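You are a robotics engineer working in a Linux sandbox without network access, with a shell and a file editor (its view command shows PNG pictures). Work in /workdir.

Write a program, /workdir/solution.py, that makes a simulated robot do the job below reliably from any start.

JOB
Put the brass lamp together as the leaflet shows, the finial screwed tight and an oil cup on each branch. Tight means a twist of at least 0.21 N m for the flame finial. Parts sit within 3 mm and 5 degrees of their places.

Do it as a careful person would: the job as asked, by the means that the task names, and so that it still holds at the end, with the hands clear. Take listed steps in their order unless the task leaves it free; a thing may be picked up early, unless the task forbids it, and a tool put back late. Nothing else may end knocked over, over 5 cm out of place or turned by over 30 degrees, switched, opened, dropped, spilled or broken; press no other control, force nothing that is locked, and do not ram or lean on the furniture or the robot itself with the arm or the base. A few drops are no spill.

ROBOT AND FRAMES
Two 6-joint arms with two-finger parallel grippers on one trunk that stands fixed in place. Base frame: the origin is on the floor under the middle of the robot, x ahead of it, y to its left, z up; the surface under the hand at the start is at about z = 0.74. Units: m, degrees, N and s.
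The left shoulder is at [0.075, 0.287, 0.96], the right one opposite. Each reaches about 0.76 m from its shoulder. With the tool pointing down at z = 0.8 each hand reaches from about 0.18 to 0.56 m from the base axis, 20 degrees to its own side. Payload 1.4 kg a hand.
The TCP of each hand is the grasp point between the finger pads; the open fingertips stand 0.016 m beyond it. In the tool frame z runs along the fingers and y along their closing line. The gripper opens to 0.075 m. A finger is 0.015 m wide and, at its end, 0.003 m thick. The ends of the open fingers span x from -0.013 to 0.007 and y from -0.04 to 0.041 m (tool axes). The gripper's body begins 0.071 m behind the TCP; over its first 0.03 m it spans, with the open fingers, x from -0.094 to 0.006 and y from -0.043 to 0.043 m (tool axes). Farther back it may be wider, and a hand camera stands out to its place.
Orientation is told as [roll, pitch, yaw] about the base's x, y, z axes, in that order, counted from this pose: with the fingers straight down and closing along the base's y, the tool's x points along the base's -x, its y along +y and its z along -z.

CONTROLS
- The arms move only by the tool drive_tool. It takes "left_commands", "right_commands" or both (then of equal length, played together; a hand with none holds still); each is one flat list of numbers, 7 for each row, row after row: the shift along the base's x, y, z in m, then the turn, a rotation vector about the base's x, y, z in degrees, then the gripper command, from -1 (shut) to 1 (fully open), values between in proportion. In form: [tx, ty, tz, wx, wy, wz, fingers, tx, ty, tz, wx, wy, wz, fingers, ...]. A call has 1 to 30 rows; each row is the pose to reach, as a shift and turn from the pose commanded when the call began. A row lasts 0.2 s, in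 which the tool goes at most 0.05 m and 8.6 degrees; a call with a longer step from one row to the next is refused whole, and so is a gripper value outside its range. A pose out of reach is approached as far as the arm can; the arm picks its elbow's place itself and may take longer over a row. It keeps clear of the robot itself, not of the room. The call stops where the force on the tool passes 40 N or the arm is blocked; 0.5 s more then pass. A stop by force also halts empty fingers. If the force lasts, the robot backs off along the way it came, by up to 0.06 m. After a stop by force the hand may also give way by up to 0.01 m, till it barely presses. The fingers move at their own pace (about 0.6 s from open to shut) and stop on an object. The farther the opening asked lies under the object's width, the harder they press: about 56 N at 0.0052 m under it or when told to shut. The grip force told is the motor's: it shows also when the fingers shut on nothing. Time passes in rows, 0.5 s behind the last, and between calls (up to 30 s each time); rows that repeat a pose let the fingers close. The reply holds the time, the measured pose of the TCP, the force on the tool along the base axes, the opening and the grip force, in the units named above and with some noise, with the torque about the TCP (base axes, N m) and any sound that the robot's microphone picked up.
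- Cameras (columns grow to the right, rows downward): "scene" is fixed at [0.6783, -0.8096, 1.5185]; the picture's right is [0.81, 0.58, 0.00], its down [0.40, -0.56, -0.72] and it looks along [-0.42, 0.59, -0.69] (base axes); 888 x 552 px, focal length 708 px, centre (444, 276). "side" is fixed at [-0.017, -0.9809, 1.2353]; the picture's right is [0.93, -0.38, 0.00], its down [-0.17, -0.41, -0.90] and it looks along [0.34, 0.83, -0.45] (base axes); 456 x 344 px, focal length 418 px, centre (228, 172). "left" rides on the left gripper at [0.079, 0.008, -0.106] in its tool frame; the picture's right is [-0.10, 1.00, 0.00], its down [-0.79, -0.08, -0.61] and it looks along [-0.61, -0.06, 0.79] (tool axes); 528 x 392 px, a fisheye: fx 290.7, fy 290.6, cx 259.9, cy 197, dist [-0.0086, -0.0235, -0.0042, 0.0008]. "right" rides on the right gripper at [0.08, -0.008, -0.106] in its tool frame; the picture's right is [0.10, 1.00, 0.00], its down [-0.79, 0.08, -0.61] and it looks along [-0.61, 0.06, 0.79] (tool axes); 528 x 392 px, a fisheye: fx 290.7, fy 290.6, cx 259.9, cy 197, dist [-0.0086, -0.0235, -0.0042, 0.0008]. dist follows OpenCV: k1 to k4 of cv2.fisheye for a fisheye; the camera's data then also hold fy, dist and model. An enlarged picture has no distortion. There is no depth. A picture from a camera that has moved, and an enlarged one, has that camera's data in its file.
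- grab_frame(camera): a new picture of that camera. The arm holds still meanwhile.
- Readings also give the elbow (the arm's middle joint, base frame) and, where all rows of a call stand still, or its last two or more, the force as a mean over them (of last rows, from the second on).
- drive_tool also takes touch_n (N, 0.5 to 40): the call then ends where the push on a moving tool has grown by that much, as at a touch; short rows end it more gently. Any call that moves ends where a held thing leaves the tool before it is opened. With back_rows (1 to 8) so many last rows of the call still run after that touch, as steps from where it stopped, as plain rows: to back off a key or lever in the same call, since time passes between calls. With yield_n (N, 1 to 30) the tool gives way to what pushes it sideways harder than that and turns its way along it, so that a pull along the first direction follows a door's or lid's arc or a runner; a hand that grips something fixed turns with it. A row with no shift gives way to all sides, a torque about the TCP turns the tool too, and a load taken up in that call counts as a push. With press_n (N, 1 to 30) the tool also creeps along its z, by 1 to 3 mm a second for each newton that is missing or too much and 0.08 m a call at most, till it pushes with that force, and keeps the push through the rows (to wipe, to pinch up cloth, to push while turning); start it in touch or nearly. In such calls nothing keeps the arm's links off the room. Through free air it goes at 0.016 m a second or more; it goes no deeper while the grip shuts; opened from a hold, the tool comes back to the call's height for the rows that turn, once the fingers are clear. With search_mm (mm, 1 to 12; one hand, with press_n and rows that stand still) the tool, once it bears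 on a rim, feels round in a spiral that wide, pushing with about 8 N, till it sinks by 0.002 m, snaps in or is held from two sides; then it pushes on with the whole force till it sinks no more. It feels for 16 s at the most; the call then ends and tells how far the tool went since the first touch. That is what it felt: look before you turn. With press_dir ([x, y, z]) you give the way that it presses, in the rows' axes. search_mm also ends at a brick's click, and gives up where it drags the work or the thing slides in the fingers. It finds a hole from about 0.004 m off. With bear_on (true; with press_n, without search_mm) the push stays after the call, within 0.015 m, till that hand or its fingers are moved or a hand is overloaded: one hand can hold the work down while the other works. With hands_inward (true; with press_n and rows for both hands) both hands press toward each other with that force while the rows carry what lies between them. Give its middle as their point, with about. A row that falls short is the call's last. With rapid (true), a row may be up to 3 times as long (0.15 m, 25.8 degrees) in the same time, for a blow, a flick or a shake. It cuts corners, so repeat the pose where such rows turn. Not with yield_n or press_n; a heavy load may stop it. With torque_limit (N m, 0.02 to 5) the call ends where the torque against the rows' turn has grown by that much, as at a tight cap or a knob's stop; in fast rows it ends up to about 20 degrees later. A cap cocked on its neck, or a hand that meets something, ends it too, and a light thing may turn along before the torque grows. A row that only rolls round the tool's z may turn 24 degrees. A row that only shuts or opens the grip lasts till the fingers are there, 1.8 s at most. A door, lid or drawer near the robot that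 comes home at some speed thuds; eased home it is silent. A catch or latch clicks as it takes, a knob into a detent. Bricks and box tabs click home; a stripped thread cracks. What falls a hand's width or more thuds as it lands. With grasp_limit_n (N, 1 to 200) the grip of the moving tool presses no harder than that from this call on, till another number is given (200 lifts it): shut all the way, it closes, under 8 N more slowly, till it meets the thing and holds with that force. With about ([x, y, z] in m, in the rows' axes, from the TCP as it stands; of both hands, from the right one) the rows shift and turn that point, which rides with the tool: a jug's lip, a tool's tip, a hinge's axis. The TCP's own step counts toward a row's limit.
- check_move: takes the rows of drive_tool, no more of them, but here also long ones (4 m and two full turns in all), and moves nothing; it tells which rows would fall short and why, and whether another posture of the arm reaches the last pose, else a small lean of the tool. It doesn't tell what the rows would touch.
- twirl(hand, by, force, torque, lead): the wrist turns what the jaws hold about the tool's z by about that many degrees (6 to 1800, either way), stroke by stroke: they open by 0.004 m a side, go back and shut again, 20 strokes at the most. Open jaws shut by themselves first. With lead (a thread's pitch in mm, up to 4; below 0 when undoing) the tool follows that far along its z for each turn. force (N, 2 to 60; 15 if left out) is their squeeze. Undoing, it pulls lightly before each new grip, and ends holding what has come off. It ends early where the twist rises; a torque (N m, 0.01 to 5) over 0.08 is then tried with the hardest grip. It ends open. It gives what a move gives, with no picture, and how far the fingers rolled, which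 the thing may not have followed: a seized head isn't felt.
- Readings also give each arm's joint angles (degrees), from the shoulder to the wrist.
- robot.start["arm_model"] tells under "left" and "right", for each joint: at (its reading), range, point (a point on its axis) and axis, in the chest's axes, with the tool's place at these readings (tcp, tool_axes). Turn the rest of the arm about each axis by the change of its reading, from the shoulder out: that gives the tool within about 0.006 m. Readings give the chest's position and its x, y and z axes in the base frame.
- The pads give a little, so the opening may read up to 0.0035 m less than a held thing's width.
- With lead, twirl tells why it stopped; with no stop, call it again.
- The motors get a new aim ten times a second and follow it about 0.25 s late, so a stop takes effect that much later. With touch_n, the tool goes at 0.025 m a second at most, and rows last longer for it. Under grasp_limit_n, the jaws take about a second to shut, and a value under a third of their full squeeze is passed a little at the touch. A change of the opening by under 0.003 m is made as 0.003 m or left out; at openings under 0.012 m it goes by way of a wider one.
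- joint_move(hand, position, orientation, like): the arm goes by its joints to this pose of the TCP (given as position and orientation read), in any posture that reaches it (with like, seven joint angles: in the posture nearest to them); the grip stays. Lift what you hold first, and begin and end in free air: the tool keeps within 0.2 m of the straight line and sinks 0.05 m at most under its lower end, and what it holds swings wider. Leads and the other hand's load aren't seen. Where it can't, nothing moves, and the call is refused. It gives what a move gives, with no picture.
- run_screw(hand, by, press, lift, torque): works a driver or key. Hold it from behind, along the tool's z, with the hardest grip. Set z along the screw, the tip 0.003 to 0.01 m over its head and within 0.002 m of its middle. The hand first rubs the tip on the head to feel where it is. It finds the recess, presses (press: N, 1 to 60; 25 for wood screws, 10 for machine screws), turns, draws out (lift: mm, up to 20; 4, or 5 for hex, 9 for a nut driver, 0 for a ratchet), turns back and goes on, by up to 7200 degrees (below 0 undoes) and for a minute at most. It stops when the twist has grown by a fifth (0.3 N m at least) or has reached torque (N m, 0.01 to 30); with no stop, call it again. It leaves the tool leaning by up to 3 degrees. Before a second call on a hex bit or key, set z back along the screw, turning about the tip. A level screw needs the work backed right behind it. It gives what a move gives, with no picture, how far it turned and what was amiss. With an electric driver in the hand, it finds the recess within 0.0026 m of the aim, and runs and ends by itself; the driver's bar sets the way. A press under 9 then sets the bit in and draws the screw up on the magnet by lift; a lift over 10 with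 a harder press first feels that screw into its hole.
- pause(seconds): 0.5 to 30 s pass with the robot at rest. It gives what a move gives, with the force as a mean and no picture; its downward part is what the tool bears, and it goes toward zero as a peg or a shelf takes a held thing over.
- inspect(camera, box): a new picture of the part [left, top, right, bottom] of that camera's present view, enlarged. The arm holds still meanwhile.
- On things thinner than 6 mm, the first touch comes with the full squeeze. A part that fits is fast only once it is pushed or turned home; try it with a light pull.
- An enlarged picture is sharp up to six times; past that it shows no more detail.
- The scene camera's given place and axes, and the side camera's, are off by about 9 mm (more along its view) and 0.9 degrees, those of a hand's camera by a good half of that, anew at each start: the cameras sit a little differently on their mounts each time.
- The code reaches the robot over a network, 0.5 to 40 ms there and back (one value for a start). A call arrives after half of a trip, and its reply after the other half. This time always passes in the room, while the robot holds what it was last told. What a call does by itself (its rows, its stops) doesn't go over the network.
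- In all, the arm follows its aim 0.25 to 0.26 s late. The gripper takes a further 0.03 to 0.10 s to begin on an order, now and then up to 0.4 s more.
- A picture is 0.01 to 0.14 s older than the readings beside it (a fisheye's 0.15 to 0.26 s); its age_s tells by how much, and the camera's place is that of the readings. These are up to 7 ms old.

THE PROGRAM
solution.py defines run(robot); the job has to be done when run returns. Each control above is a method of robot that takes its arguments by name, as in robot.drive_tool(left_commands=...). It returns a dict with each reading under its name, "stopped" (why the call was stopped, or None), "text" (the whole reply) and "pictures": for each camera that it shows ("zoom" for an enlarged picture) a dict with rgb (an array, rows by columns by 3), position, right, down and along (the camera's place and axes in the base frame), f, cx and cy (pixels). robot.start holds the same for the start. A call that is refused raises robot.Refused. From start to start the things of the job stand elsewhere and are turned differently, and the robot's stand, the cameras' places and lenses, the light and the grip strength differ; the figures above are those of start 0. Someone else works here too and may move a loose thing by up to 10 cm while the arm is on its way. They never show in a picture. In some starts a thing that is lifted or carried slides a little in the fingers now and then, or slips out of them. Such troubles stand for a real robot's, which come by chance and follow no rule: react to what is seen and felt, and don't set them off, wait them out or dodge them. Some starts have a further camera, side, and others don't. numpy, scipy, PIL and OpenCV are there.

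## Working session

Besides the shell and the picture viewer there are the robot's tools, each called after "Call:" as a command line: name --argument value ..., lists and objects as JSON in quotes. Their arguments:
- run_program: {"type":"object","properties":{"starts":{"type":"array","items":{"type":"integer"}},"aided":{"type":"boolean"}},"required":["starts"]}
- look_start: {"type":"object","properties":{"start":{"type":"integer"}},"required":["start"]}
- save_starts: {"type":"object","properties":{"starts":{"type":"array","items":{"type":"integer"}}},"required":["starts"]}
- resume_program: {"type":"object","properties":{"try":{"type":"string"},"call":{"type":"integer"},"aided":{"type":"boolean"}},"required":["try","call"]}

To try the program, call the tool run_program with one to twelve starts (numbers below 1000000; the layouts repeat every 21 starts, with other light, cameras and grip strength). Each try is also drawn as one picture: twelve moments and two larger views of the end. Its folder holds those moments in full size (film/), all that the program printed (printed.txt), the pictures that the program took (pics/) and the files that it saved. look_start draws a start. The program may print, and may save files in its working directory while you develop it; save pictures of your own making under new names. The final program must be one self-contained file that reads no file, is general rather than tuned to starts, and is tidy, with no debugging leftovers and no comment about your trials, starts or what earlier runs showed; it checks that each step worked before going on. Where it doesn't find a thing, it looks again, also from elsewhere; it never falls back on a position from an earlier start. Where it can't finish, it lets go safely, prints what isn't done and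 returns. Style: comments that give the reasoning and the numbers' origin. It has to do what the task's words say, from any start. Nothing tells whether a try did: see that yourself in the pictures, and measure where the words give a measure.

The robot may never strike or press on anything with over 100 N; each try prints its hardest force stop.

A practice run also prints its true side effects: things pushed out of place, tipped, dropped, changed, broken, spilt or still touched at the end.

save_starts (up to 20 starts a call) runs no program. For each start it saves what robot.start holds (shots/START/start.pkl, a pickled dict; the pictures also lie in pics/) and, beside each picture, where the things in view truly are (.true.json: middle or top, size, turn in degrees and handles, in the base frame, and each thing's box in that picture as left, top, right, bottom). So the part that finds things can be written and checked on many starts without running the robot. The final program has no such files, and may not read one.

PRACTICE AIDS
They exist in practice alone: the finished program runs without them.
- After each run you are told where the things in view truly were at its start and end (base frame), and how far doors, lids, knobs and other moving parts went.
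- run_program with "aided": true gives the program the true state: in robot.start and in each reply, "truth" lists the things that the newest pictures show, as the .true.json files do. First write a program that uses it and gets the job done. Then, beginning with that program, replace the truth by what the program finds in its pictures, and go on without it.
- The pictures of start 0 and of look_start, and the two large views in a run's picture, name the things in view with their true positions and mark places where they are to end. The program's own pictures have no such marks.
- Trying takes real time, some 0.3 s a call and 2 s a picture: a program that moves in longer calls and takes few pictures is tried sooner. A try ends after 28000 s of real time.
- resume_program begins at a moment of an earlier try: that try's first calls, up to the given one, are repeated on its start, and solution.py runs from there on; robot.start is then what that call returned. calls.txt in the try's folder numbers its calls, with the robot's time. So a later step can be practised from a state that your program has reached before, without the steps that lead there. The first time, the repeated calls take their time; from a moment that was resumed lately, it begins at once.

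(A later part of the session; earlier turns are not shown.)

```bash
cd /workdir; cat src/arm.py src/space.py src/bench.py
```

```text
from edges import *


# --- The arms ------------------------------------------------------------------------------------------------

def finger_balls():
    """Balls that fill one finger, as x, y, z, radius in m, with y counted from the middle of the shut jaws."""
    cuts = np.array(DIMS['finger'])[::-1]
    balls = []
    for z in (14.8, 12.5, 9.5, 6, 2, -3, -9, -16, -24, -33, -43, -53):
        front, back, gap, thick = (np.interp(z, cuts[:, 0], cuts[:, k]) for k in range(1, 5))
        r = thick / 2
        count = int((front - back - 2 * r) / max(3, 1.6 * r)) + 2
        balls += [(x, gap + r, z, r) for x in np.linspace(front - r, back + r, count)]
    return np.array(balls) / 1000


FINGER_BALLS = finger_balls()
# The rails and the motor of the gripper, then the camera on its stalk; the task gives the outer measures.
PALM_BALLS = np.array([(x, y, -72, 15) for x in (-81, -56, -31, -6) for y in (-35, -12, 12, 35)]
                      + [(-44, 0, z, 36) for z in (-108, -138, -168)] + [(-82, 0, -105, 20)]
                      + [(x, 0, -117, 10) for x in (0, 16, 32, 48, 64)] + [(85, 0, -115, 20)]) / 1000
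TIPS = np.tile(FINGER_BALLS[:, 2] > -0.03, 2)


def hand_balls(width):
    """The gripper at an opening, in tool axes: the two fingers first."""
    finger = FINGER_BALLS + [0, width / 2, 0, 0]
    return np.vstack([finger, finger * [1, -1, 1, 1], PALM_BALLS])


def link_balls(side, q):
    """Centres and radii of balls round the links, sized from pictures of the robot."""
    _, points, axes = forward(side, q)
    _, shoulder, elbow, knuckle, wrist, _ = np.moveaxis(points, -2, 0)
    balls = [(wrist, 0.042), (wrist - 0.065 * axes[..., 4, :], 0.046), (knuckle, 0.052), (elbow, 0.058)]
    balls += [(elbow + (knuckle - elbow) * t, 0.05) for t in (0.2, 0.4, 0.6, 0.8)]
    balls += [(shoulder + (elbow - shoulder) * t, 0.042) for t in (0.3, 0.55, 0.8)]
    return np.stack([c for c, _ in balls], -2), np.array([r for _, r in balls])


class Arm:
    """One arm: its motion, and its true tool pose T as the filter's correction of the reading."""
    # Doubts of the joints' zeros, of the gripper's seat on the wrist, and of the sag and play that change as
    # the arm moves. The task puts the whole at some millimetres and 2 to 6 degrees.
    ZEROS, SEAT, PLAY = np.radians(0.8), doubt(0.004, 3), doubt(0.001, 0.25)

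    def __init__(self, bench, side):
        self.bench, self.side = bench, side
        self.index, self.errors = bench.belief.enrol(self, 18), np.zeros(18)
        self.loose = slice(self.index.stop - 6, self.index.stop)
        blocks = np.eye(6) * self.ZEROS ** 2, self.SEAT, self.PLAY
        bench.belief.cov[self.index, self.index] = sum(np.kron(np.diag(k), C) for k, C in zip(np.eye(3), blocks))
        self.read = read_pose(bench.robot.start, side)
        self.note(bench.robot.start)
        self.command, self.opening, self.held, self.pad = self.read, self.width, None, None
        self.lens = View(bench.robot.start['pictures'][side])
        self.camera = Frame(bench.belief, self.lens.read, doubt(0.0045, 0.3), self)

    def basis(self, q):
        """How each of the errors moves the tool at these joint angles."""
        T, points, axes = forward(self.side, q)
        return np.hstack([np.vstack([np.cross(axes, T[:3, 3] - points).T, axes.T]),
                          np.kron(np.eye(2), T[:3, :3]), np.eye(6)])

    def nudge(self, x):
        self.errors = self.errors + x
        self.T = nudged(self.read, self.slopes @ self.errors)

    def motion(self, at):
        J = np.zeros((6, len(self.bench.belief.cov)))
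        J[:, self.index] = lever(at - self.T[:3, 3]) @ self.slopes
        return J

    def loosen(self, cov):
        self.bench.belief.cov[self.loose, self.loose] += cov

    def note(self, reply):
        """Take in a reading. What was learned of the sag and play fades over about 0.1 m or 30 degrees."""
        before, self.read = self.read, read_pose(reply, self.side)
        self.width, self.force = reply[self.side + '_grip_width'], np.array(reply[self.side + '_contact_force'])
        self.q = inverse(self.side, self.read)[0]
        self.slopes = self.basis(self.q)
        moved = difference(self.read, before)
        kept = np.exp(-norm(moved[:3]) / 0.1 - norm(moved[3:]) / 0.5)
        self.bench.belief.cov[self.loose] *= kept
        self.bench.belief.cov[:, self.loose] *= kept
        self.loosen((1 - kept ** 2) * self.PLAY)
        self.nudge(np.r_[np.zeros(12), (kept - 1) * self.errors[12:]])

    def reach(self, T):
        """Joint angles and room left for true tool poses, taking the arm's error to be as it is here."""
        return inverse(self.side, T @ inv(self.T) @ self.read)

    def posed(self, q):
        return forward(self.side, q)[0] @ inv(self.read) @ self.T

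    def aim(self, T):
        """The reading at which the tool truly has the pose T."""
        return nudged(T, -self.basis(self.reach(T)[0]) @ self.errors)

    def balls(self, q=None, width=None):
        """Centres and radii of the balls of the hand and the links, now or at given joint angles."""
        hand = hand_balls(self.width if width is None else width)
        centres, radii = link_balls(self.side, self.q if q is None else q)
        T = self.T if q is None else self.posed(q)
        return np.concatenate([apply(T, hand[:, :3]), centres], -2), np.r_[hand[:, 3], radii]

    @property
    def lag(self):
        """How far the tool is from its command. The joints are springs of about 0.5 N per mm at the tool,
        so beyond the 3 mm or so that friction explains, this is the best measure of a push."""
        return self.read[:3, 3] - self.command[:3, 3]

    def play(self, poses, **options):
        """Command the poses in turn, in rows that keep within 0.05 m and 8.6 degrees."""
        rows, last = [], self.command
        for T in poses:
            step = difference(T, last)
            count = int(max(norm(step[:3]) / 0.045, norm(step[3:]) / 0.13)) + 1
            rows += [nudged(last, step * k / count) for k in range(1, count + 1)]
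            last = T
        while rows:
            steps = np.array([difference(T, self.command) for T in rows[:30]])
            steps = steps[:np.argmax(np.append(norm(steps[:, 3:]) > 2.5, True))]
            grip = np.full(len(steps), np.clip(self.opening / 0.0375 - 1, -1, 1))
            numbers = np.column_stack([steps[:, :3], np.degrees(steps[:, 3:]), grip]).ravel().tolist()
            reply = self.bench.note(self.bench.robot.drive_tool(**{self.side + '_commands': numbers}, **options))
            self.command, rows = rows[len(steps) - 1], rows[len(steps):]
            # A row that falls short leaves the command where the tool is, and the reply does not say so.
            astray = difference(self.read, self.command)
            if reply['stopped'] or norm(astray[:3]) > 0.012 + norm(self.force) / 300 or norm(astray[3:]) > 0.15:
                log('astray', self.side, reply['stopped'], astray * 1000, self.force, self.q)  # DEV
                self.command = self.read
                raise Trouble(f'the {self.side} arm was stopped or fell short')

    def follow(self, poses, pace=0.02, **options):
        """Go straight from one true pose to the next, at most pace (m) in a row."""
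        rows, last = [], self.command
        for T in map(self.aim, poses):
            step = difference(T, last)
            count = int(max(norm(step[:3]), norm(step[3:]) * 0.2) / pace) + 1
            rows += [nudged(last, step * k / count) for k in range(1, count + 1)]
            last = T
        self.play(rows, **options)

    def shift(self, by, pace=0.02):
        """Move the command itself, so that whatever it makes up for stays made up for."""
        count = int(norm(by) / pace) + 1
        self.play([shifted(self.command, np.asarray(by) * k / count) for k in range(1, count + 1)])

    def settle(self, T, within, tries=5):
        """Correct what friction and sag leave over, till the tool is within so many m of the pose."""
        for _ in range(tries):
            error = difference(T, self.T)
            if norm(error[:3]) < within and norm(error[3:]) < 0.012 + within * 4:
                return True
            self.play([nudged(self.command, 0.85 * error)])
        return False

    def grip(self, opening, force=None):
        """Set the opening; with a force, shut on a thing."""
        self.opening = opening
        self.play([self.command], **({'grasp_limit_n': force} if force else {}))
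from arm import *


# --- Keeping clear -------------------------------------------------------------------------------------------

# The plate that carries the two arms, as seen in the scene pictures: low corner, high corner.
TRUNK = np.array([[-0.2, -0.42, 0.0], [0.125, 0.42, 0.9]])
CLEAR = 0.015       # m kept round the hand on free moves: several times the error of a fast move


class Space:
    """Everything that one arm has to keep clear of, as it stands now."""

    def __init__(self, bench, arm, ignore=(), extra=(), other=True, floor=0.0):
        self.arm, self.floor = arm, floor
        things = [t for t in bench.things if t not in ignore and t is not arm.held]
        self.tree = cKDTree(np.vstack([bench.clutter, *extra] + [t.skin() for t in things]))
        self.other = bench.other(arm).balls() if other else None

    def gaps(self, centres, radii):
        """Free distance round each ball, up to a few centimetres."""
        gap = np.minimum(self.tree.query(centres, distance_upper_bound=radii.max() + 0.04)[0], radii + 0.04)
        return np.minimum(gap, centres[..., 2] - TABLE + self.floor) - radii

    def clearance(self, q, width, load=None):
        """Least free distance for each posture. Bulky parts of the arm count 5 mm larger than the fingertips.

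        load: points of a held thing, in tool axes."""
        centres, radii = self.arm.balls(q, width)
        radii = radii + 0.005 * np.r_[~TIPS, np.ones(len(radii) - len(TIPS))]
        if load is not None:
            centres = np.concatenate([apply(self.arm.posed(q), load), centres], -2)
            radii = np.r_[np.zeros(len(load)), radii]
        gap = self.gaps(centres, radii).min(-1)
        # The robot keeps its own distance from itself, and falls short if a move comes closer.
        ends, sizes = centres[..., :-3, :], radii[:-3]
        outside = np.maximum(np.maximum(TRUNK[0] - ends, ends - TRUNK[1]), 0)
        gap = np.minimum(gap, (norm(outside) - sizes).min(-1) - 0.005)
        hand = slice(0, -8)
        upper = norm(centres[..., hand, None, :][..., ::3, :, :] - centres[..., None, -3:, :])
        gap = np.minimum(gap, (upper - radii[hand][::3, None] - radii[-3:]).min((-1, -2)))
        if self.other is not None:
            mine, theirs = radii > 0.004, self.other[1] > 0.004
            apart = norm(centres[..., mine, None, :] - self.other[0][theirs])
            gap = np.minimum(gap, (apart - radii[mine, None] - self.other[1][theirs]).min((-1, -2)) - 0.01)
        return gap

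    def route(self, goal, width):
        """Joint angles along a free way to the goal: direct, or by way of one or two drawn postures."""
        arm, start = self.arm, self.arm.q
        load = arm.held.load() if arm.held else None
        ends = self.clearance(np.array([start, goal]), width, load)
        tips = arm.posed(np.array([start, goal]))[:, :3, 3]

        def leg(a, b):
            return a + np.linspace(0, 1, int(np.abs((b - a) * [1, 1, 1, 0.6, 0.5, 0.4]).max() / 2) + 2)[1:, None] * (b - a)

        def free(a, b):
            # Near an end that is itself tight, the way need only widen with the distance from it.
            for q in (leg(a, b)[3::4], leg(a, b)):
                if len(q):
                    away = norm(arm.posed(q)[:, None, :3, 3] - tips)
                    need = np.minimum((ends - 0.002 + 0.15 * away).min(1), CLEAR)
                    if (self.clearance(q, width, load) < need).any():
                        return False
            return True

        if free(start, goal):
            return leg(start, goal)
        draw = np.random.default_rng(0)
        for scatter in (8, 16, 28, 45):
            vias = start + draw.uniform(0, 1, (70, 1)) * (goal - start) + draw.normal(0, scatter, (70, 6))
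            vias = np.clip(vias - [0, 0.7 * scatter, 0, 0, 0, 0], Q_LOW + 8, Q_HIGH - 8)
            vias = vias[(arm.reach(arm.posed(vias))[1] > 5) & (self.clearance(vias, width, load) > 1.5 * CLEAR)]
            vias = vias[np.argsort(norm(vias - start) + norm(vias - goal))]
            outward, inward = [], []
            for via in vias[:25]:
                out, back = free(start, via), free(via, goal)
                if out and back:
                    return np.vstack([leg(start, via), leg(via, goal)])
                outward, inward = outward + [via] * out, inward + [via] * back
            for a in outward[:4]:
                for b in inward[:4]:
                    if free(a, b):
                        return np.vstack([leg(start, a), leg(a, b), leg(b, goal)])
        raise Trouble(f'no free way for the {arm.side} arm')


def travel(bench, arm, T, pace=0.04):
    """Take the arm to a true pose along a free way."""
    goal, room = inverse(arm.side, arm.aim(T))
    if room < 0:
        raise Trouble(f'a pose is out of the {arm.side} arm\'s reach')
    poses = forward(arm.side, Space(bench, arm).route(goal, arm.width))[0]
    rows = [arm.command]
    for here, ahead in zip(poses, poses[1:]):
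        step = difference(ahead, rows[-1])
        if norm(step[:3]) > pace or norm(step[3:]) > 3.2 * pace:
            rows.append(here)
    arm.play(rows[1:] + [poses[-1]] * 2)
from space import *


# --- The parts, the cameras, and looking at the one with the other -------------------------------------------

# How each kind can rest on the table: the upward direction in its own axes and the height of its origin (mm).
UPRIGHT = ((0, 0, 1), 0)
RESTS = {kind: [UPRIGHT] for kind in ('foot', 'dish', 'stout', 'ring', 'slim', 'bowl', 'bead', 'cup')}
RESTS['branch'] = [((0.06, 1, 0), 6.6), ((0.06, -1, 0), 6.6), ((-0.36, 0, 0.93), 17), ((0.06, 0, 1), 17)]
RESTS['finial'] = [((0.22, 0.954, -0.2), 14.8), ((-0.22, 0.954, -0.2), 14.8)]
ROUND = ('foot', 'dish', 'stout', 'slim', 'bead')     # these look alike however they are turned


def resting(shift, degrees):
    """Doubt of a thing that lies on a level face: free to slide and to turn, but not to rise or lean."""
    return doubt([shift, shift, 0.0002], [0.15, 0.15, degrees])


class Thing:
    """A part of the lamp: loose on the table, held by an arm, or fitted to another part."""

    def __init__(self, bench, kind, T, cov):
        self.kind, self.shape, self.fitted = kind, SHAPE[kind], False
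        self.frame = Frame(bench.belief, T, cov)
        self.shapes = [self.shape, SHAPE['rod']] if kind == 'foot' else [self.shape]

    @property
    def T(self):
        return self.frame.T

    @property
    def centre(self):
        return apply(self.T, self.shape.centre)

    def skin(self):
        return apply(self.T, np.vstack([shape.skin() for shape in self.shapes]))

    def load(self):
        """A thinned-out skin, in the axes of the hand that holds the thing."""
        points = self.shape.skin()
        return apply(self.frame.local, points[::len(points) // 80 + 1])


class Bench:
    """The robot, and all that it knows of the table."""

    def __init__(self, robot):
        self.robot, self.belief = robot, Belief()
        self.things, self.clutter = [], np.zeros((0, 3))
        self.arms = [Arm(self, side) for side in SIDES]
        self.lenses = {name: View(picture) for name, picture in robot.start['pictures'].items()}
        self.cameras = {arm.side: arm.camera for arm in self.arms}
        self.fixed = [name for name in self.lenses if name not in SIDES]
        for name in self.fixed:     # the task: off by about 9 mm and 0.9 degrees
            self.cameras[name] = Frame(self.belief, self.lenses[name].read, doubt(0.009, 0.8))

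    def other(self, arm):
        return self.arms[arm is self.arms[0]]

    def note(self, reply):
        for arm in self.arms:
            arm.note(reply)
        return reply

    def snap(self, name, at=None, radius=0.0):
        """A camera's whole picture, or an enlarged one of a ball round a point; None if that is out of sight."""
        view = None
        if at is None:
            view = View(self.robot.grab_frame(camera=name)['pictures'][name])
        else:
            lens, P = self.lenses[name], apply(inv(self.cameras[name].T), at)
            middle, half = lens.project(P), max(radius / norm(P) * lens.f, lens.h / 12)
            if angle(P, UP) < 56 and (middle > 8).all() and (middle < [lens.w - 8, lens.h - 8]).all():
                low, high = np.maximum(middle - half, 0), np.minimum(middle + half, [lens.w, lens.h])
                box = [int(v) for v in (*low, *high)]
                view = View(self.robot.inspect(camera=name, box=box)['pictures']['zoom'])
        if view:
            view.camera, view.name = self.cameras[name], name
        return view

    def screen(self, camera, but=None, fingers=True):
        """A test of which points the arms, and the parts but one, hide from a camera."""
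        solids = [(shape, inv(t.T), 0.0005) for t in self.things if t is not but for shape in t.shapes]
        balls = []
        for arm in self.arms:
            centres, radii = arm.balls()
            own = camera is arm.camera
            if fingers:
                margin = 0.0006 if own else 0.0015
                solids += [(SHAPE[name], inv(arm.T @ pose(p=[0, sign * arm.width / 2, 0])), margin)
                           for name, sign in (('finger', 1), ('thumb', -1))]
            solids.append((SHAPE['palm'], inv(arm.T), 0.0))
            if not own:
                balls.append(np.column_stack([centres, radii])[len(TIPS) + 16:])
        balls = np.vstack(balls)

        def hidden(eye, X):
            ray, C = X - eye, balls[:, :3] - eye
            t = np.clip(ray @ C.T / (ray * ray).sum(1)[:, None], 0, 1)
            out = (norm(ray[:, None] * t[..., None] - C) < balls[:, 3]).any(1)
            for shape, back, margin in solids:
                if not out.all():
                    out[~out] = shape.hides(apply(back, eye), apply(back, X[~out]), margin)
            return out
        hidden.solids = [([k for k in SHAPE if SHAPE[k] is s][0], b, m) for s, b, m in solids]  # DEV
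        return hidden

    def trace(self, view, thing, shape=None):
        """The thing's edges in a picture, as believed now."""
        cov = self.belief.spread(thing.frame, view.camera, thing.T[:3, 3])
        return Trace(view, view.camera.T, shape or thing.shape, thing.T, cov, self.screen(view.camera, thing))

    def accept(self, trace, frame):
        self.belief.learn(frame, trace.view.camera, trace.T, trace.A, trace.b)

    def measure(self, view, thing, shape=None, starts=(), need=0.6):
        """Fit the thing in a picture and learn from it. True if it is there, False if not, None if hidden."""
        trace = self.trace(view, thing, shape) if view else None
        if not trace or not trace.draw() or trace.share < 0.2:
            return None
        trace = trace.search(starts)
        show(trace, thing.kind if shape is None else 'tip', need)  # DEV
        if trace.worth < need:
            # The filter may have been too sure. Only a clear match is believed against it.
            before = self.belief.cov.copy()
            thing.frame.loosen(doubt(0.003, 3) if thing.frame.parent in self.arms else resting(0.003, 2))
            for arm in self.arms:
                arm.loosen(doubt(0.003, 0.5))
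            trace = self.trace(view, thing, shape).search(starts)
            show(trace, 'again', need + 0.12)  # DEV
            if trace.worth < need + 0.12:
                self.belief.cov = before
                return False
        self.accept(trace, thing.frame)
        return True

    def calibrate(self, arm):
        """Find the camera's true seat on the hand from the outlines of the fingers, at two openings."""
        good = 0
        for opening in (0.03, 0.06):
            arm.grip(opening)
            for view in (self.snap(arm.side), self.snap(arm.side, apply(arm.T, [0, 0, -0.005]), 0.055)):
                cov = self.belief.spread(arm, arm.camera, arm.T[:3, 3])
                trace = Trace(view, arm.camera.T, jaws(arm.width), arm.T, cov, self.screen(arm.camera, fingers=False))
                ray = unit(arm.T[:3, 3] - arm.camera.T[:3, 3])
                trace = trace.search([] if good else [shifted(arm.T, ray * d) for d in (-0.008, 0.008)])
                show(trace, 'jaws', 0.7)  # DEV
                if trace.worth > 0.7:
                    self.accept(trace, arm)
                    good += 1
        return good >= 3
```

```bash
cd /workdir; cat src/grips.py src/moves.py src/exp.py src/dev.py solution.py tools/sim0.py tools/fits.py tools/pics.py tools/mont.py
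```

```text
from bench import *


# --- Ways to hold each part ----------------------------------------------------------------------------------

def girdle(height, width, cost=0.0):
    """Pinches across a turned part at one height, from every side."""
    return [((0, 0, height), (np.cos(a), np.sin(a), 0), width, cost) for a in np.radians(np.arange(0, 180, 15))]


# Each pinch: its middle (mm) and its direction in the part's axes, the width there (mm), and a cost that
# ranks a grip on flat faces or a tall cylinder before one on a lip or a tube.
PINCHES = {
    'dish': girdle(15.5, 24), 'bowl': girdle(21.5, 24), 'ring': girdle(9.5, 58), 'bead': girdle(7, 30),
    'stout': girdle(20, 38.7), 'slim': girdle(25, 26.4), 'cup': girdle(25, 50) + girdle(8, 17, 0.5),
    'finial': girdle(5.7, 26) + [((0, 0, 33), (0, 1, 0), 6, 0.3), ((0, 0, 32), (1, 0, 0), 31, 1.0)],
    'branch': [((3.5, 0, 9), (0, 1, 0), 11.6, 0), ((20, 0, 26), (0, 1, 0), 10, 0.6), ((45, 0, 7.5), (0, 1, 0), 10, 0.8),
               ((0, 0, -8.5), (1, 0, 0), 11.8, 0.3), ((20, 0, 20), (0, 0, 1), 23.5, 0.8),
               ((44.5, 0, 7.3), (0, 0, 1), 11, 0.8), ((60, 0, 20.5), (1, 0, 0), 20, 1.0)],
}
# Places on the pads to pinch with (mm, tool axes), and their cost: the deeper, the more room for error.
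PADS = (((-2, 0, 5), 0.0), ((0, 0, 9), 0.1), ((1, 0, 12), 0.3))
SPARE = 0.009       # m between each open finger and the part


class Grips:
    """All grips on one kind of part that keep the hand off the rest of it; T is the tool in the part's axes."""
    known = {}

    def __init__(self, kind):
        tree, found, tested = cKDTree(SHAPE[kind].skin()), [], {}
        for middle, across, width, cost in PINCHES[kind]:
            first = np.cross(across, UP if abs(across[2]) < 0.5 else [1, 0, 0])
            ahead = turn(across, np.arange(0, 360, 10)) @ first
            R = np.vstack([np.stack([np.cross(y, ahead), y + 0 * ahead, ahead], -1) for y in np.outer([1, -1], across)])
            balls = hand_balls(width / 1000 + 0.0025)
            for pad, more in PADS:
                T = pose(R, (middle - R @ pad) / 1000)
                # A girdle is tested from one side only, except on the finial, whose flame is flat.
                case = middle, pad, across if kind == 'finial' else None
                if case not in tested:
                    gap = tree.query(apply(T, balls[:, :3]), distance_upper_bound=0.04)[0] - balls[:, 3]
                    tested[case] = (gap[:, :len(TIPS)].min(1) > 0.0003) & (gap[:, len(TIPS):].min(1) > 0.004)
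                found += [(G, width / 1000, cost + more, np.array(pad) / 1000) for G in T[tested[case]]]
        self.T, self.width, self.cost, self.pad = map(np.array, zip(*found))

    @classmethod
    def of(cls, kind):
        if kind not in cls.known:
            cls.known[kind] = cls(kind)
        return cls.known[kind]


def opened(width, spare=SPARE):
    return min(width + 2 * spare, 0.075)


def standoff(T, by):
    """The tool drawn back from a part on the table: half along its fingers, half upward."""
    return shifted(T, by * unit(UP - T[..., :3, 2]))


def strain(arm, T):
    """Cost of tool poses that come near the end of a joint or of the reach; infinite beyond."""
    q, room = arm.reach(T)
    folded = np.maximum(np.abs(q[..., 4] - 90) - 55, 0) / 15    # wrist nearly locked: it swings wide for little
    return np.where(room > 1, 4 / np.maximum(room, 1) + folded, np.inf)


def crowding(gap, least):
    """Cost of a free distance: infinite under the least, and fading over the next centimetre."""
    return np.where(gap > least, 0.8 * np.exp(np.minimum(least - gap, 0) / 0.004), np.inf)


def pick_costs(bench, arm, thing, at=None):
    """The cost of each grip for taking the thing off the table, or for putting it down there."""
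    grips = Grips.of(thing.kind)
    T = (thing.T if at is None else at) @ grips.T
    tips = hand_balls(0.04)
    low = (apply(T, tips[:, :3])[..., 2] - tips[:, 3] - 0.004 * (tips[:, 2] < -0.03)).min(-1) - TABLE
    cost = grips.cost + strain(arm, T) + strain(arm, standoff(T, 0.04)) / 2 + np.where(low > 0.0008, 0, np.inf)
    space = Space(bench, arm, [thing], other=False, floor=0.005)
    for width in np.unique(grips.width):
        mine = np.isfinite(cost) & (grips.width == width)
        if mine.any():
            gap = np.min([space.clearance(arm.reach(standoff(T[mine], by))[0], opened(width)) for by in (0, 0.02)], 0)
            cost[mine] += crowding(gap, 0.003)
    return cost
from grips import *


# --- Taking a part, and looking on while it is fitted --------------------------------------------------------

def home(arm):
    """A pose high up and out to the arm's own side."""
    s = -MIRROR[arm.side]
    return pose(tilted(35 * s, 25), [0.27, 0.47 * s, 1.02])


def park(bench, arm):
    if norm(difference(arm.T, home(arm))[:3]) > 0.03:
        travel(bench, arm, home(arm))


def glance(bench, arm, thing, starts=()):
    """Measure a thing with the arm's own camera."""
    reach = 3 * np.sqrt(np.trace(bench.belief.spread(thing.frame, arm.camera, thing.centre)[:3, :3]))
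    view = bench.snap(arm.side, thing.centre, thing.shape.radius + 0.006 + reach)
    return bench.measure(view, thing, starts=starts)


def swivels(arm, thing, pad, degrees):
    """The held thing's pose if it had swung round the pinch by each of these angles."""
    return [about(apply(arm.T, pad), turn(arm.T[:3, 1], d)) @ thing.T for d in degrees]


def take(bench, arm, thing, k):
    """Take the thing off the table with its grip number k, and measure how it sits in the fingers."""
    grips = Grips.of(thing.kind)
    G, width, pad = grips.T[k], grips.width[k], grips.pad[k]
    arm.grip(opened(width))
    travel(bench, arm, standoff(thing.T @ G, 0.05))
    for by, within in ((0.012, 0.003), (0.0, 0.0012)):
        before = thing.T
        thing.frame.loosen(resting(0.0005, 0 if thing.kind in ROUND else 0.5))
        if not glance(bench, arm, thing):
            raise Trouble(f'the {thing.kind} is not where it was')
        arm.follow([standoff(thing.T @ G, by)], 0.012)
        arm.settle(standoff(thing.T @ G, by), within, 3)
    log('before close', difference(arm.T, thing.T @ G) * 1000, arm.lag * 1000)  # DEV
    arm.grip(0.0, 200)
    log('closed', arm.width * 1000, width * 1000)  # DEV
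    off = apply(inv(arm.T), apply(thing.T @ G, pad))[1]
    thing.frame.put(shifted(thing.T, -off * arm.T[:3, 1]), doubt([0.0015, 0.0006, 0.0015], [2, 4, 2], arm.T[:3, :3]), arm)
    arm.held, arm.pad = thing, pad
    arm.follow([standoff(shifted(arm.T, 0.006 * UP), 0.045)], 0.012)
    glance(bench, arm, thing, swivels(arm, thing, pad, (-10, 10)))
    log('in hand', arm.width * 1000, difference(thing.frame.local, inv(G)) * [1e3, 1e3, 1e3, 57, 57, 57])  # DEV


def watch(bench, worker, poses, target, points):
    """Put the other hand where its camera sees the points from the side, while the worker has these poses."""
    arm = bench.other(worker)
    azimuth, dip, distance = (a.ravel() for a in np.meshgrid(np.arange(-180, 180, 12), (5, 20, 35, 50), (0.22, 0.27, 0.33)))
    # The target is put 14 degrees off the fingers' direction: well above the fingertips in the picture.
    R = tilted(azimuth, 76 - dip)
    sight = tilted(azimuth, 90 - dip)[..., 2]
    T = pose(R, target - sight * distance[:, None] - R @ arm.camera.local[:3, 3])
    theirs = unit((target - apply(poses[0], worker.camera.local[:3, 3])) * [1, 1, 0])
    cost = strain(arm, T) + 2 * np.abs(unit(sight * [1, 1, 0]) @ theirs) ** 2 + 5 * distance + np.abs(dip - 25) / 60
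    cost -= 0.4 * (norm(T[:, :3, 3] - arm.T[:3, 3]) < 0.02) * (angle(T[:, :3, 2], arm.T[:3, 2]) < 6)
    space = Space(bench, arm)
    centres, radii = worker.balls(worker.reach(np.array(poses))[0])
    space.other = np.vstack([space.other[0], *centres]), np.r_[space.other[1], np.tile(radii, len(poses))]
    best = None
    for k in np.argsort(cost)[:60]:
        if not np.isfinite(cost[k]) or best and cost[k] > best[0]:
            break
        if space.clearance(arm.reach(T[k])[0], arm.width) > 0.022:
            eye = apply(T[k], arm.camera.local[:3, 3])
            ray, C = points - eye, centres[0] - eye
            t = np.clip(ray @ C.T / (ray * ray).sum(1)[:, None], 0, 1)
            blind = (norm(ray[:, None] * t[..., None] - C) < radii).any(1).mean()
            if best is None or cost[k] + 3 * blind < best[0]:
                best = cost[k] + 3 * blind, k
    if best is None:
        raise Trouble('no place to look on from')
    k = best[1]
    log('watch', azimuth[k], dip[k], distance[k], best[0])  # DEV
    if norm(difference(T[k], arm.T)[:3]) > 0.02 or angle(T[k, :3, 2], arm.T[:3, 2]) > 6:
        travel(bench, arm, T[k])
from moves import *
import sys; sys.path.insert(0,'/workdir/tools')
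from sim0 import true_pose, KEY
DEV.on=DEV.dump=True
SEAT={'dish':40.5,'stout':60.5,'ring':100.5,'slim':118.5,'bowl':168.5,'bead':194.5,'finial':208.5}
HEIGHT={'dish':20,'stout':40,'ring':18,'slim':50,'bowl':26,'bead':14}
def setup(robot):
    robot=Counted(robot); b=Bench(robot)
    for t in robot.truth:
        k,T=true_pose(t); b.things.append(Thing(b,k,T,resting(.001,0 if k in ROUND else 2)+(doubt(.0005,2) if t['tilt'] else 0)))
    for a in b.arms:
        T=home(a); travel(b,a,T)
    for a in b.arms: log('calib',b.calibrate(a),difference(a.camera.local,inv(read_pose(robot.start,a.side))@a.lens.read)*1000)
    for name in b.cameras:
        v=b.snap(name)
        for t in sorted(b.things,key=lambda t:-t.shape.radius)[:9]: b.measure(v,t)
    for a in b.arms: log('err',a.errors*np.r_[[57]*6,[1e3]*3,[57]*3,[1e3]*3,[57]*3])
    return b
def refresh(b,thing):
    r=b.robot.grab_frame(camera='scene'); L=[true_pose(t) for t in r['truth']]
    L=[T for k,T in L if k==thing.kind and all(norm(T[:3,3]-o.T[:3,3])>.01 for o in b.things if o is not thing)]
    if L: thing.frame.put(min(L,key=lambda T:norm(T[:3,3]-thing.T[:3,3])),resting(.002,0 if thing.kind in ROUND else 2))
def choose(b,thing,targets,extra=None):
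    g=Grips.of(thing.kind); best=None
    for a in b.arms:
        c=pick_costs(b,a,thing); ks=np.argsort(c)[:120]; ks=ks[np.isfinite(c[ks])]
        if not len(ks): continue
        T=targets[None]@g.T[ks][:,None]; tot=c[ks][:,None]+strain(a,T)+(extra(a,T) if extra else 0)
        sp=Space(b,a,[thing],other=False)
        for i,j in zip(*np.unravel_index(np.argsort(tot,axis=None)[:150],tot.shape)):
            if not np.isfinite(tot[i,j]) or best and tot[i,j]>best[0]: break
            v=tot[i,j]+crowding(sp.clearance(a.reach(T[i,j])[0],g.width[ks[i]]),0.001)
            if np.isfinite(v) and (not best or v<best[0]): best=(v,a,ks[i],j)
    return best
def radial(a,T): return angle(T[...,:3,2]*[1,1,0],(T[...,:3,3]-SHOULDER[a.side])*[1,1,0])
def thread(b,thing,pivot=True):
    foot=b.things[0]; kind=thing.kind
    yaws=np.arange(0,360,15.)
    above=lambda h:foot.T@pose(turn(UP,yaws),[0,0,0.219+h])
    ex=lambda a,T:np.abs(angle(T[...,:3,2],-UP)-50)/30+radial(a,T)/60
    for attempt in range(3):
        v,a,k,j=choose(b,thing,above(0.02),ex); log('PLAN',kind,v,a.side,k,j,angle((thing.T@Grips.of(kind).T[k])[:3,2],-UP))
        try:
            park(b,b.other(a)); take(b,a,thing,k); break
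        except Trouble as e:
            log('TROUBLE',e); park(b,a); refresh(b,thing)
    hand=lambda h:above(h)[j]@inv(thing.frame.local)
    tip=apply(foot.T,[0,0,0.219])
    watch(b,a,[hand(0.01),hand(-0.05)],tip,tip+np.array([[0,0,-.01],[0,0,0],[0,0,.01],[0,0,.02]]))
    travel(b,a,hand(0.025)); w=b.other(a)
    thing.frame.loosen(doubt(.0007,[1,2,1]))
    for h in (0.008,0.003,0.003):
        for arm in (w,a):
            v=b.snap(arm.side,apply(foot.T,[0,0,.222]),max(thing.shape.radius+.014,.035))
            b.measure(v,foot,SHAPE['tip']); b.measure(v,thing)
        S=b.belief.spread(thing.frame,foot.frame,thing.T[:3,3])
        log('off',difference(thing.T,above(0)[j])*[1e3,1e3,1e3,57,57,57],'sd',np.sqrt(np.diag(S))*[1e4,1e4,1e4,570,570,570])
        a.settle(hand(h),0.0007,6)
    log('off',difference(thing.T,above(0)[j])*[1e3,1e3,1e3,57,57,57],a.lag*1000)
    for n in range(5):
        a.shift([0,0,-0.004],0.002); log('down',difference(thing.T,above(0)[j])*[1e3,1e3,1e3,57,57,57],a.lag*1000,a.force)
    seat=SEAT[kind]/1000-0.219
    G=inv(thing.frame.local); tilt=angle(a.T[:3,2],-UP); pad=a.pad
    def at(h,t):
        T=above(h)[j]@G; return about(apply(T,pad),turn(T[:3,1],tilt-t))@T
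    up=0.219-SEAT[kind]/1000-(apply(G,pad)[2])
    need=np.degrees(np.arccos(min(1,0.058/(up+.008)))) if up>0 else 0
    goal=min(max(need,tilt),66) if pivot else tilt
    depth=max(seat+0.002,-(0.058/np.cos(np.radians(goal))+apply(G,pad)[2]-0.008) if goal<63 else -1)
    log('tilt',tilt,goal,depth,seat,a.reach(at(depth,goal))[1])
    if goal>tilt+1:
        a.grip(0,8); a.follow([at(-0.03,tilt)],0.01); a.follow([at(-0.035,t) for t in np.linspace(tilt,goal,4)[1:]],0.01)
        log('pivoted',a.lag*1000,a.force,a.width*1000)
    for h in np.linspace(-0.04 if goal>tilt+1 else -0.018,depth,4)[1:]:
        a.follow([at(h,goal)],0.012); log('lower',h,a.lag*1000,a.force)
    a.grip(min(a.width+0.016,.075)); a.held=None; thing.fitted=True
    thing.frame.put(above(seat)[j],doubt([.0004,.0004,.0005],[.3,.3,0 if kind in ROUND else 4]),foot.frame)
    a.shift(-0.06*unit(a.T[:3,2]*[1,1,0.3]))
    for arm in (a,w): glance(b,arm,thing)
    log('seat',difference(thing.T,above(seat)[j])*[1e3,1e3,1e3,57,57,57])
import os, time, cv2, numpy as np
np.set_printoptions(precision=1, suppress=True, linewidth=170)
class DEV:
    f = None; n = 0; calls = 0; on = True; t0 = time.time(); pics = True; dump = False
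def log(*a):
    if not DEV.on: return
    if DEV.f is None: DEV.f = open('log.txt', 'w')
    print('%4d' % DEV.calls, *[round(float(x), 2) if isinstance(x, (float, np.floating)) else x for x in a], file=DEV.f, flush=True)
def show(t, name, need):
    if not DEV.on: return
    DEV.n += 1
    d = (t.T[:3, 3] - t.guess[:3, 3]) * 1000
    log('   fit#%d %s %s q %.2f sur %.0f share %.2f' % (DEV.n, getattr(t.view, 'name', ''), name, t.quality, t.surprise, t.share), d, '' if t.worth >= need else 'REJECTED')
    if DEV.dump and t.view.dist is None and name!='jaws' and t.scale>2500:
        import pickle; os.makedirs('dump',exist_ok=True); v=t.view
        pickle.dump(dict(name=name,png=cv2.imencode('.png',v.rgb)[1],f=v.f,c=v.c,C=t.camera,T=t.T,q=t.quality,cam=v.name,solids=getattr(t.hidden,'solids',None)),open('dump/%04d.pkl'%DEV.n,'wb'))
    if not DEV.pics or not hasattr(t, 'px') or not len(t.px): return
    import copy
    t = copy.copy(t)
    if not t.draw(): return
    t.probe(4); t.match(0)
    c = (t.px.min(0) + t.px.max(0)) / 2; h = np.ptp(t.px, axis=0).max() * .7 + 8; s = 300 / (2 * h)
    im = cv2.warpAffine(t.view.rgb[:, :, ::-1].copy(), np.array([[s, 0, 150 - c[0] * s], [0, s, 150 - c[1] * s]]), (300, 300))
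    for p, g, f in zip(t.px, t.gap, t.found):
        ok = f > 0.15 and abs(g) < 1 + 1.6 * t.sigma
        cv2.circle(im, tuple(np.rint(((p - c) * s + 150) * 16).astype(int)), 16, (0, 255, 0) if ok else (255, 0, 255), -1, cv2.LINE_AA, 4)
    os.makedirs('fits', exist_ok=True); cv2.imwrite('fits/%04d.jpg' % DEV.n, im, [cv2.IMWRITE_JPEG_QUALITY, 85])
class Counted:
    def __init__(self, robot): self.robot = robot; self.start = robot.start; self.Refused = robot.Refused; self.truth = robot.start.get('truth')
    def __getattr__(self, name):
        def call(**kw):
            r = getattr(self.robot, name)(**kw); DEV.calls += 1; self.last = r
            if 'ound' in r.get('text', ''): log('SOUND', [l for l in r['text'].split('\n') if 'ound' in l])
            return r
        return call
import sys; sys.path.insert(0,'/workdir/src')
from exp import *
def run(robot):
    b=setup(robot)
    for kind in ('dish','stout','ring','slim','bowl','bead'):
        thread(b,[t for t in b.things if t.kind==kind][0],kind!='stout')
    for a in b.arms: park(b,a)
import sys; sys.path[:0]=['/workdir/src','/workdir/tools']
from grips import *
import pickle, json, time
from mont import mont
DEV.on=False
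KEY={'lamp foot':'foot','drip dish':'dish','stout lamp stem':'stout','branch ring':'ring','slim lamp stem':'slim','star oil bowl':'bowl','lamp bead':'bead','lamp branch':'branch','small oil cup':'cup','flame finial':'finial'}
BOX={'foot':(0,0,.1095),'dish':(0,0,.01),'stout':(0,0,.02),'ring':(0,0,.009),'slim':(0,0,.025),'bowl':(0,0,.013),'bead':(0,0,.007),'branch':(.032,0,.0085),'cup':(0,0,.014),'finial':(0,0,.03)}
def true_pose(t):
    k=KEY[t['name']]; R=turn(UP,t['yaw']+54*(k in('cup','bowl')))
    if k=='branch': R=R@(turn([1,0,0],90)@turn(UP,3.4)@turn([0,1,0],0)@turn(UP,-3.4) if t['tilt']>60 else turn([0,1,0],t['tilt']*(-1 if t['tilt']<10 else 1)))
    if k=='branch' and t['tilt']>60: R=R@turn(UP,3.4)
    if k=='finial': R=R@turn([1,0,0],t['tilt'])
    return k,pose(R,np.array(t['centre'])-R@BOX[k])
class Fake:
    def __init__(self,s): self.start=pickle.load(open(f'/workdir/shots/{s}/start.pkl','rb'))
def truth(s):
    seen={}
    for c in ('scene','side','left','right'):
        try:
            for t in json.load(open(f'/workdir/shots/{s}/pics/000_{c}.true.json'))['things']: seen[tuple(t['centre'])]=t
        except FileNotFoundError: pass
    return list(seen.values())
def fake(s):
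    b=Bench(Fake(s))
    for t in truth(s):
        k,T=true_pose(t); b.things.append(Thing(b,k,T,doubt(.001,1)))
    return b
import sys,glob; sys.path.insert(0,'/workdir/tools')
from mont import mont
d=sorted(glob.glob('/workdir/runs/'+sys.argv[1]+'*'))[-1]; n=[int(x) for x in sys.argv[2:]]
mont(['%s/fits/%04d.jpg'%(d,i) for i in n],'/workdir/v/f.png',min(5,len(n)),1,[str(i) for i in n])
import sys,glob,cv2; sys.path.insert(0,'/workdir/tools')
from mont import mont
d=sorted(glob.glob('/workdir/runs/'+sys.argv[1]+'*'))[-1]; sc=float(sys.argv[2])
F=[f for i in sys.argv[3:] for f in (sorted(glob.glob('%s/pics/%03d_*.png'%(d,int(i)))) if i[0]!='f' else [sorted(glob.glob(d+'/film/*'))[int(i[1:])]])]
mont(F,'/workdir/v/p.png',min(len(F),max(1,int(1600/(cv2.imread(F[0]).shape[1]*sc)))),sc,[f.split('/')[-1] for f in F])
import sys, cv2, numpy as np
def mont(files, out, cols=3, scale=1.0, labels=None):
    ims=[cv2.imread(f) if isinstance(f,str) else f for f in files]
    ims=[cv2.resize(i,None,fx=scale,fy=scale,interpolation=cv2.INTER_AREA if scale<1 else cv2.INTER_CUBIC) for i in ims]
    h=max(i.shape[0] for i in ims); w=max(i.shape[1] for i in ims)
    rows=(len(ims)+cols-1)//cols
    M=np.zeros((h*rows,w*cols,3),np.uint8)
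    for k,i in enumerate(ims):
        r,c=divmod(k,cols); M[r*h:r*h+i.shape[0],c*w:c*w+i.shape[1]]=i
        lab=labels[k] if labels else (files[k][-28:] if isinstance(files[k],str) else str(k))
        cv2.putText(M,lab,(c*w+3,r*h+12),0,0.4,(0,0,0),3); cv2.putText(M,lab,(c*w+3,r*h+12),0,0.4,(0,255,255),1)
    cv2.imwrite(out,M)
if __name__=='__main__':
    mont(sys.argv[4:],sys.argv[1],int(sys.argv[2]),float(sys.argv[3]))
```

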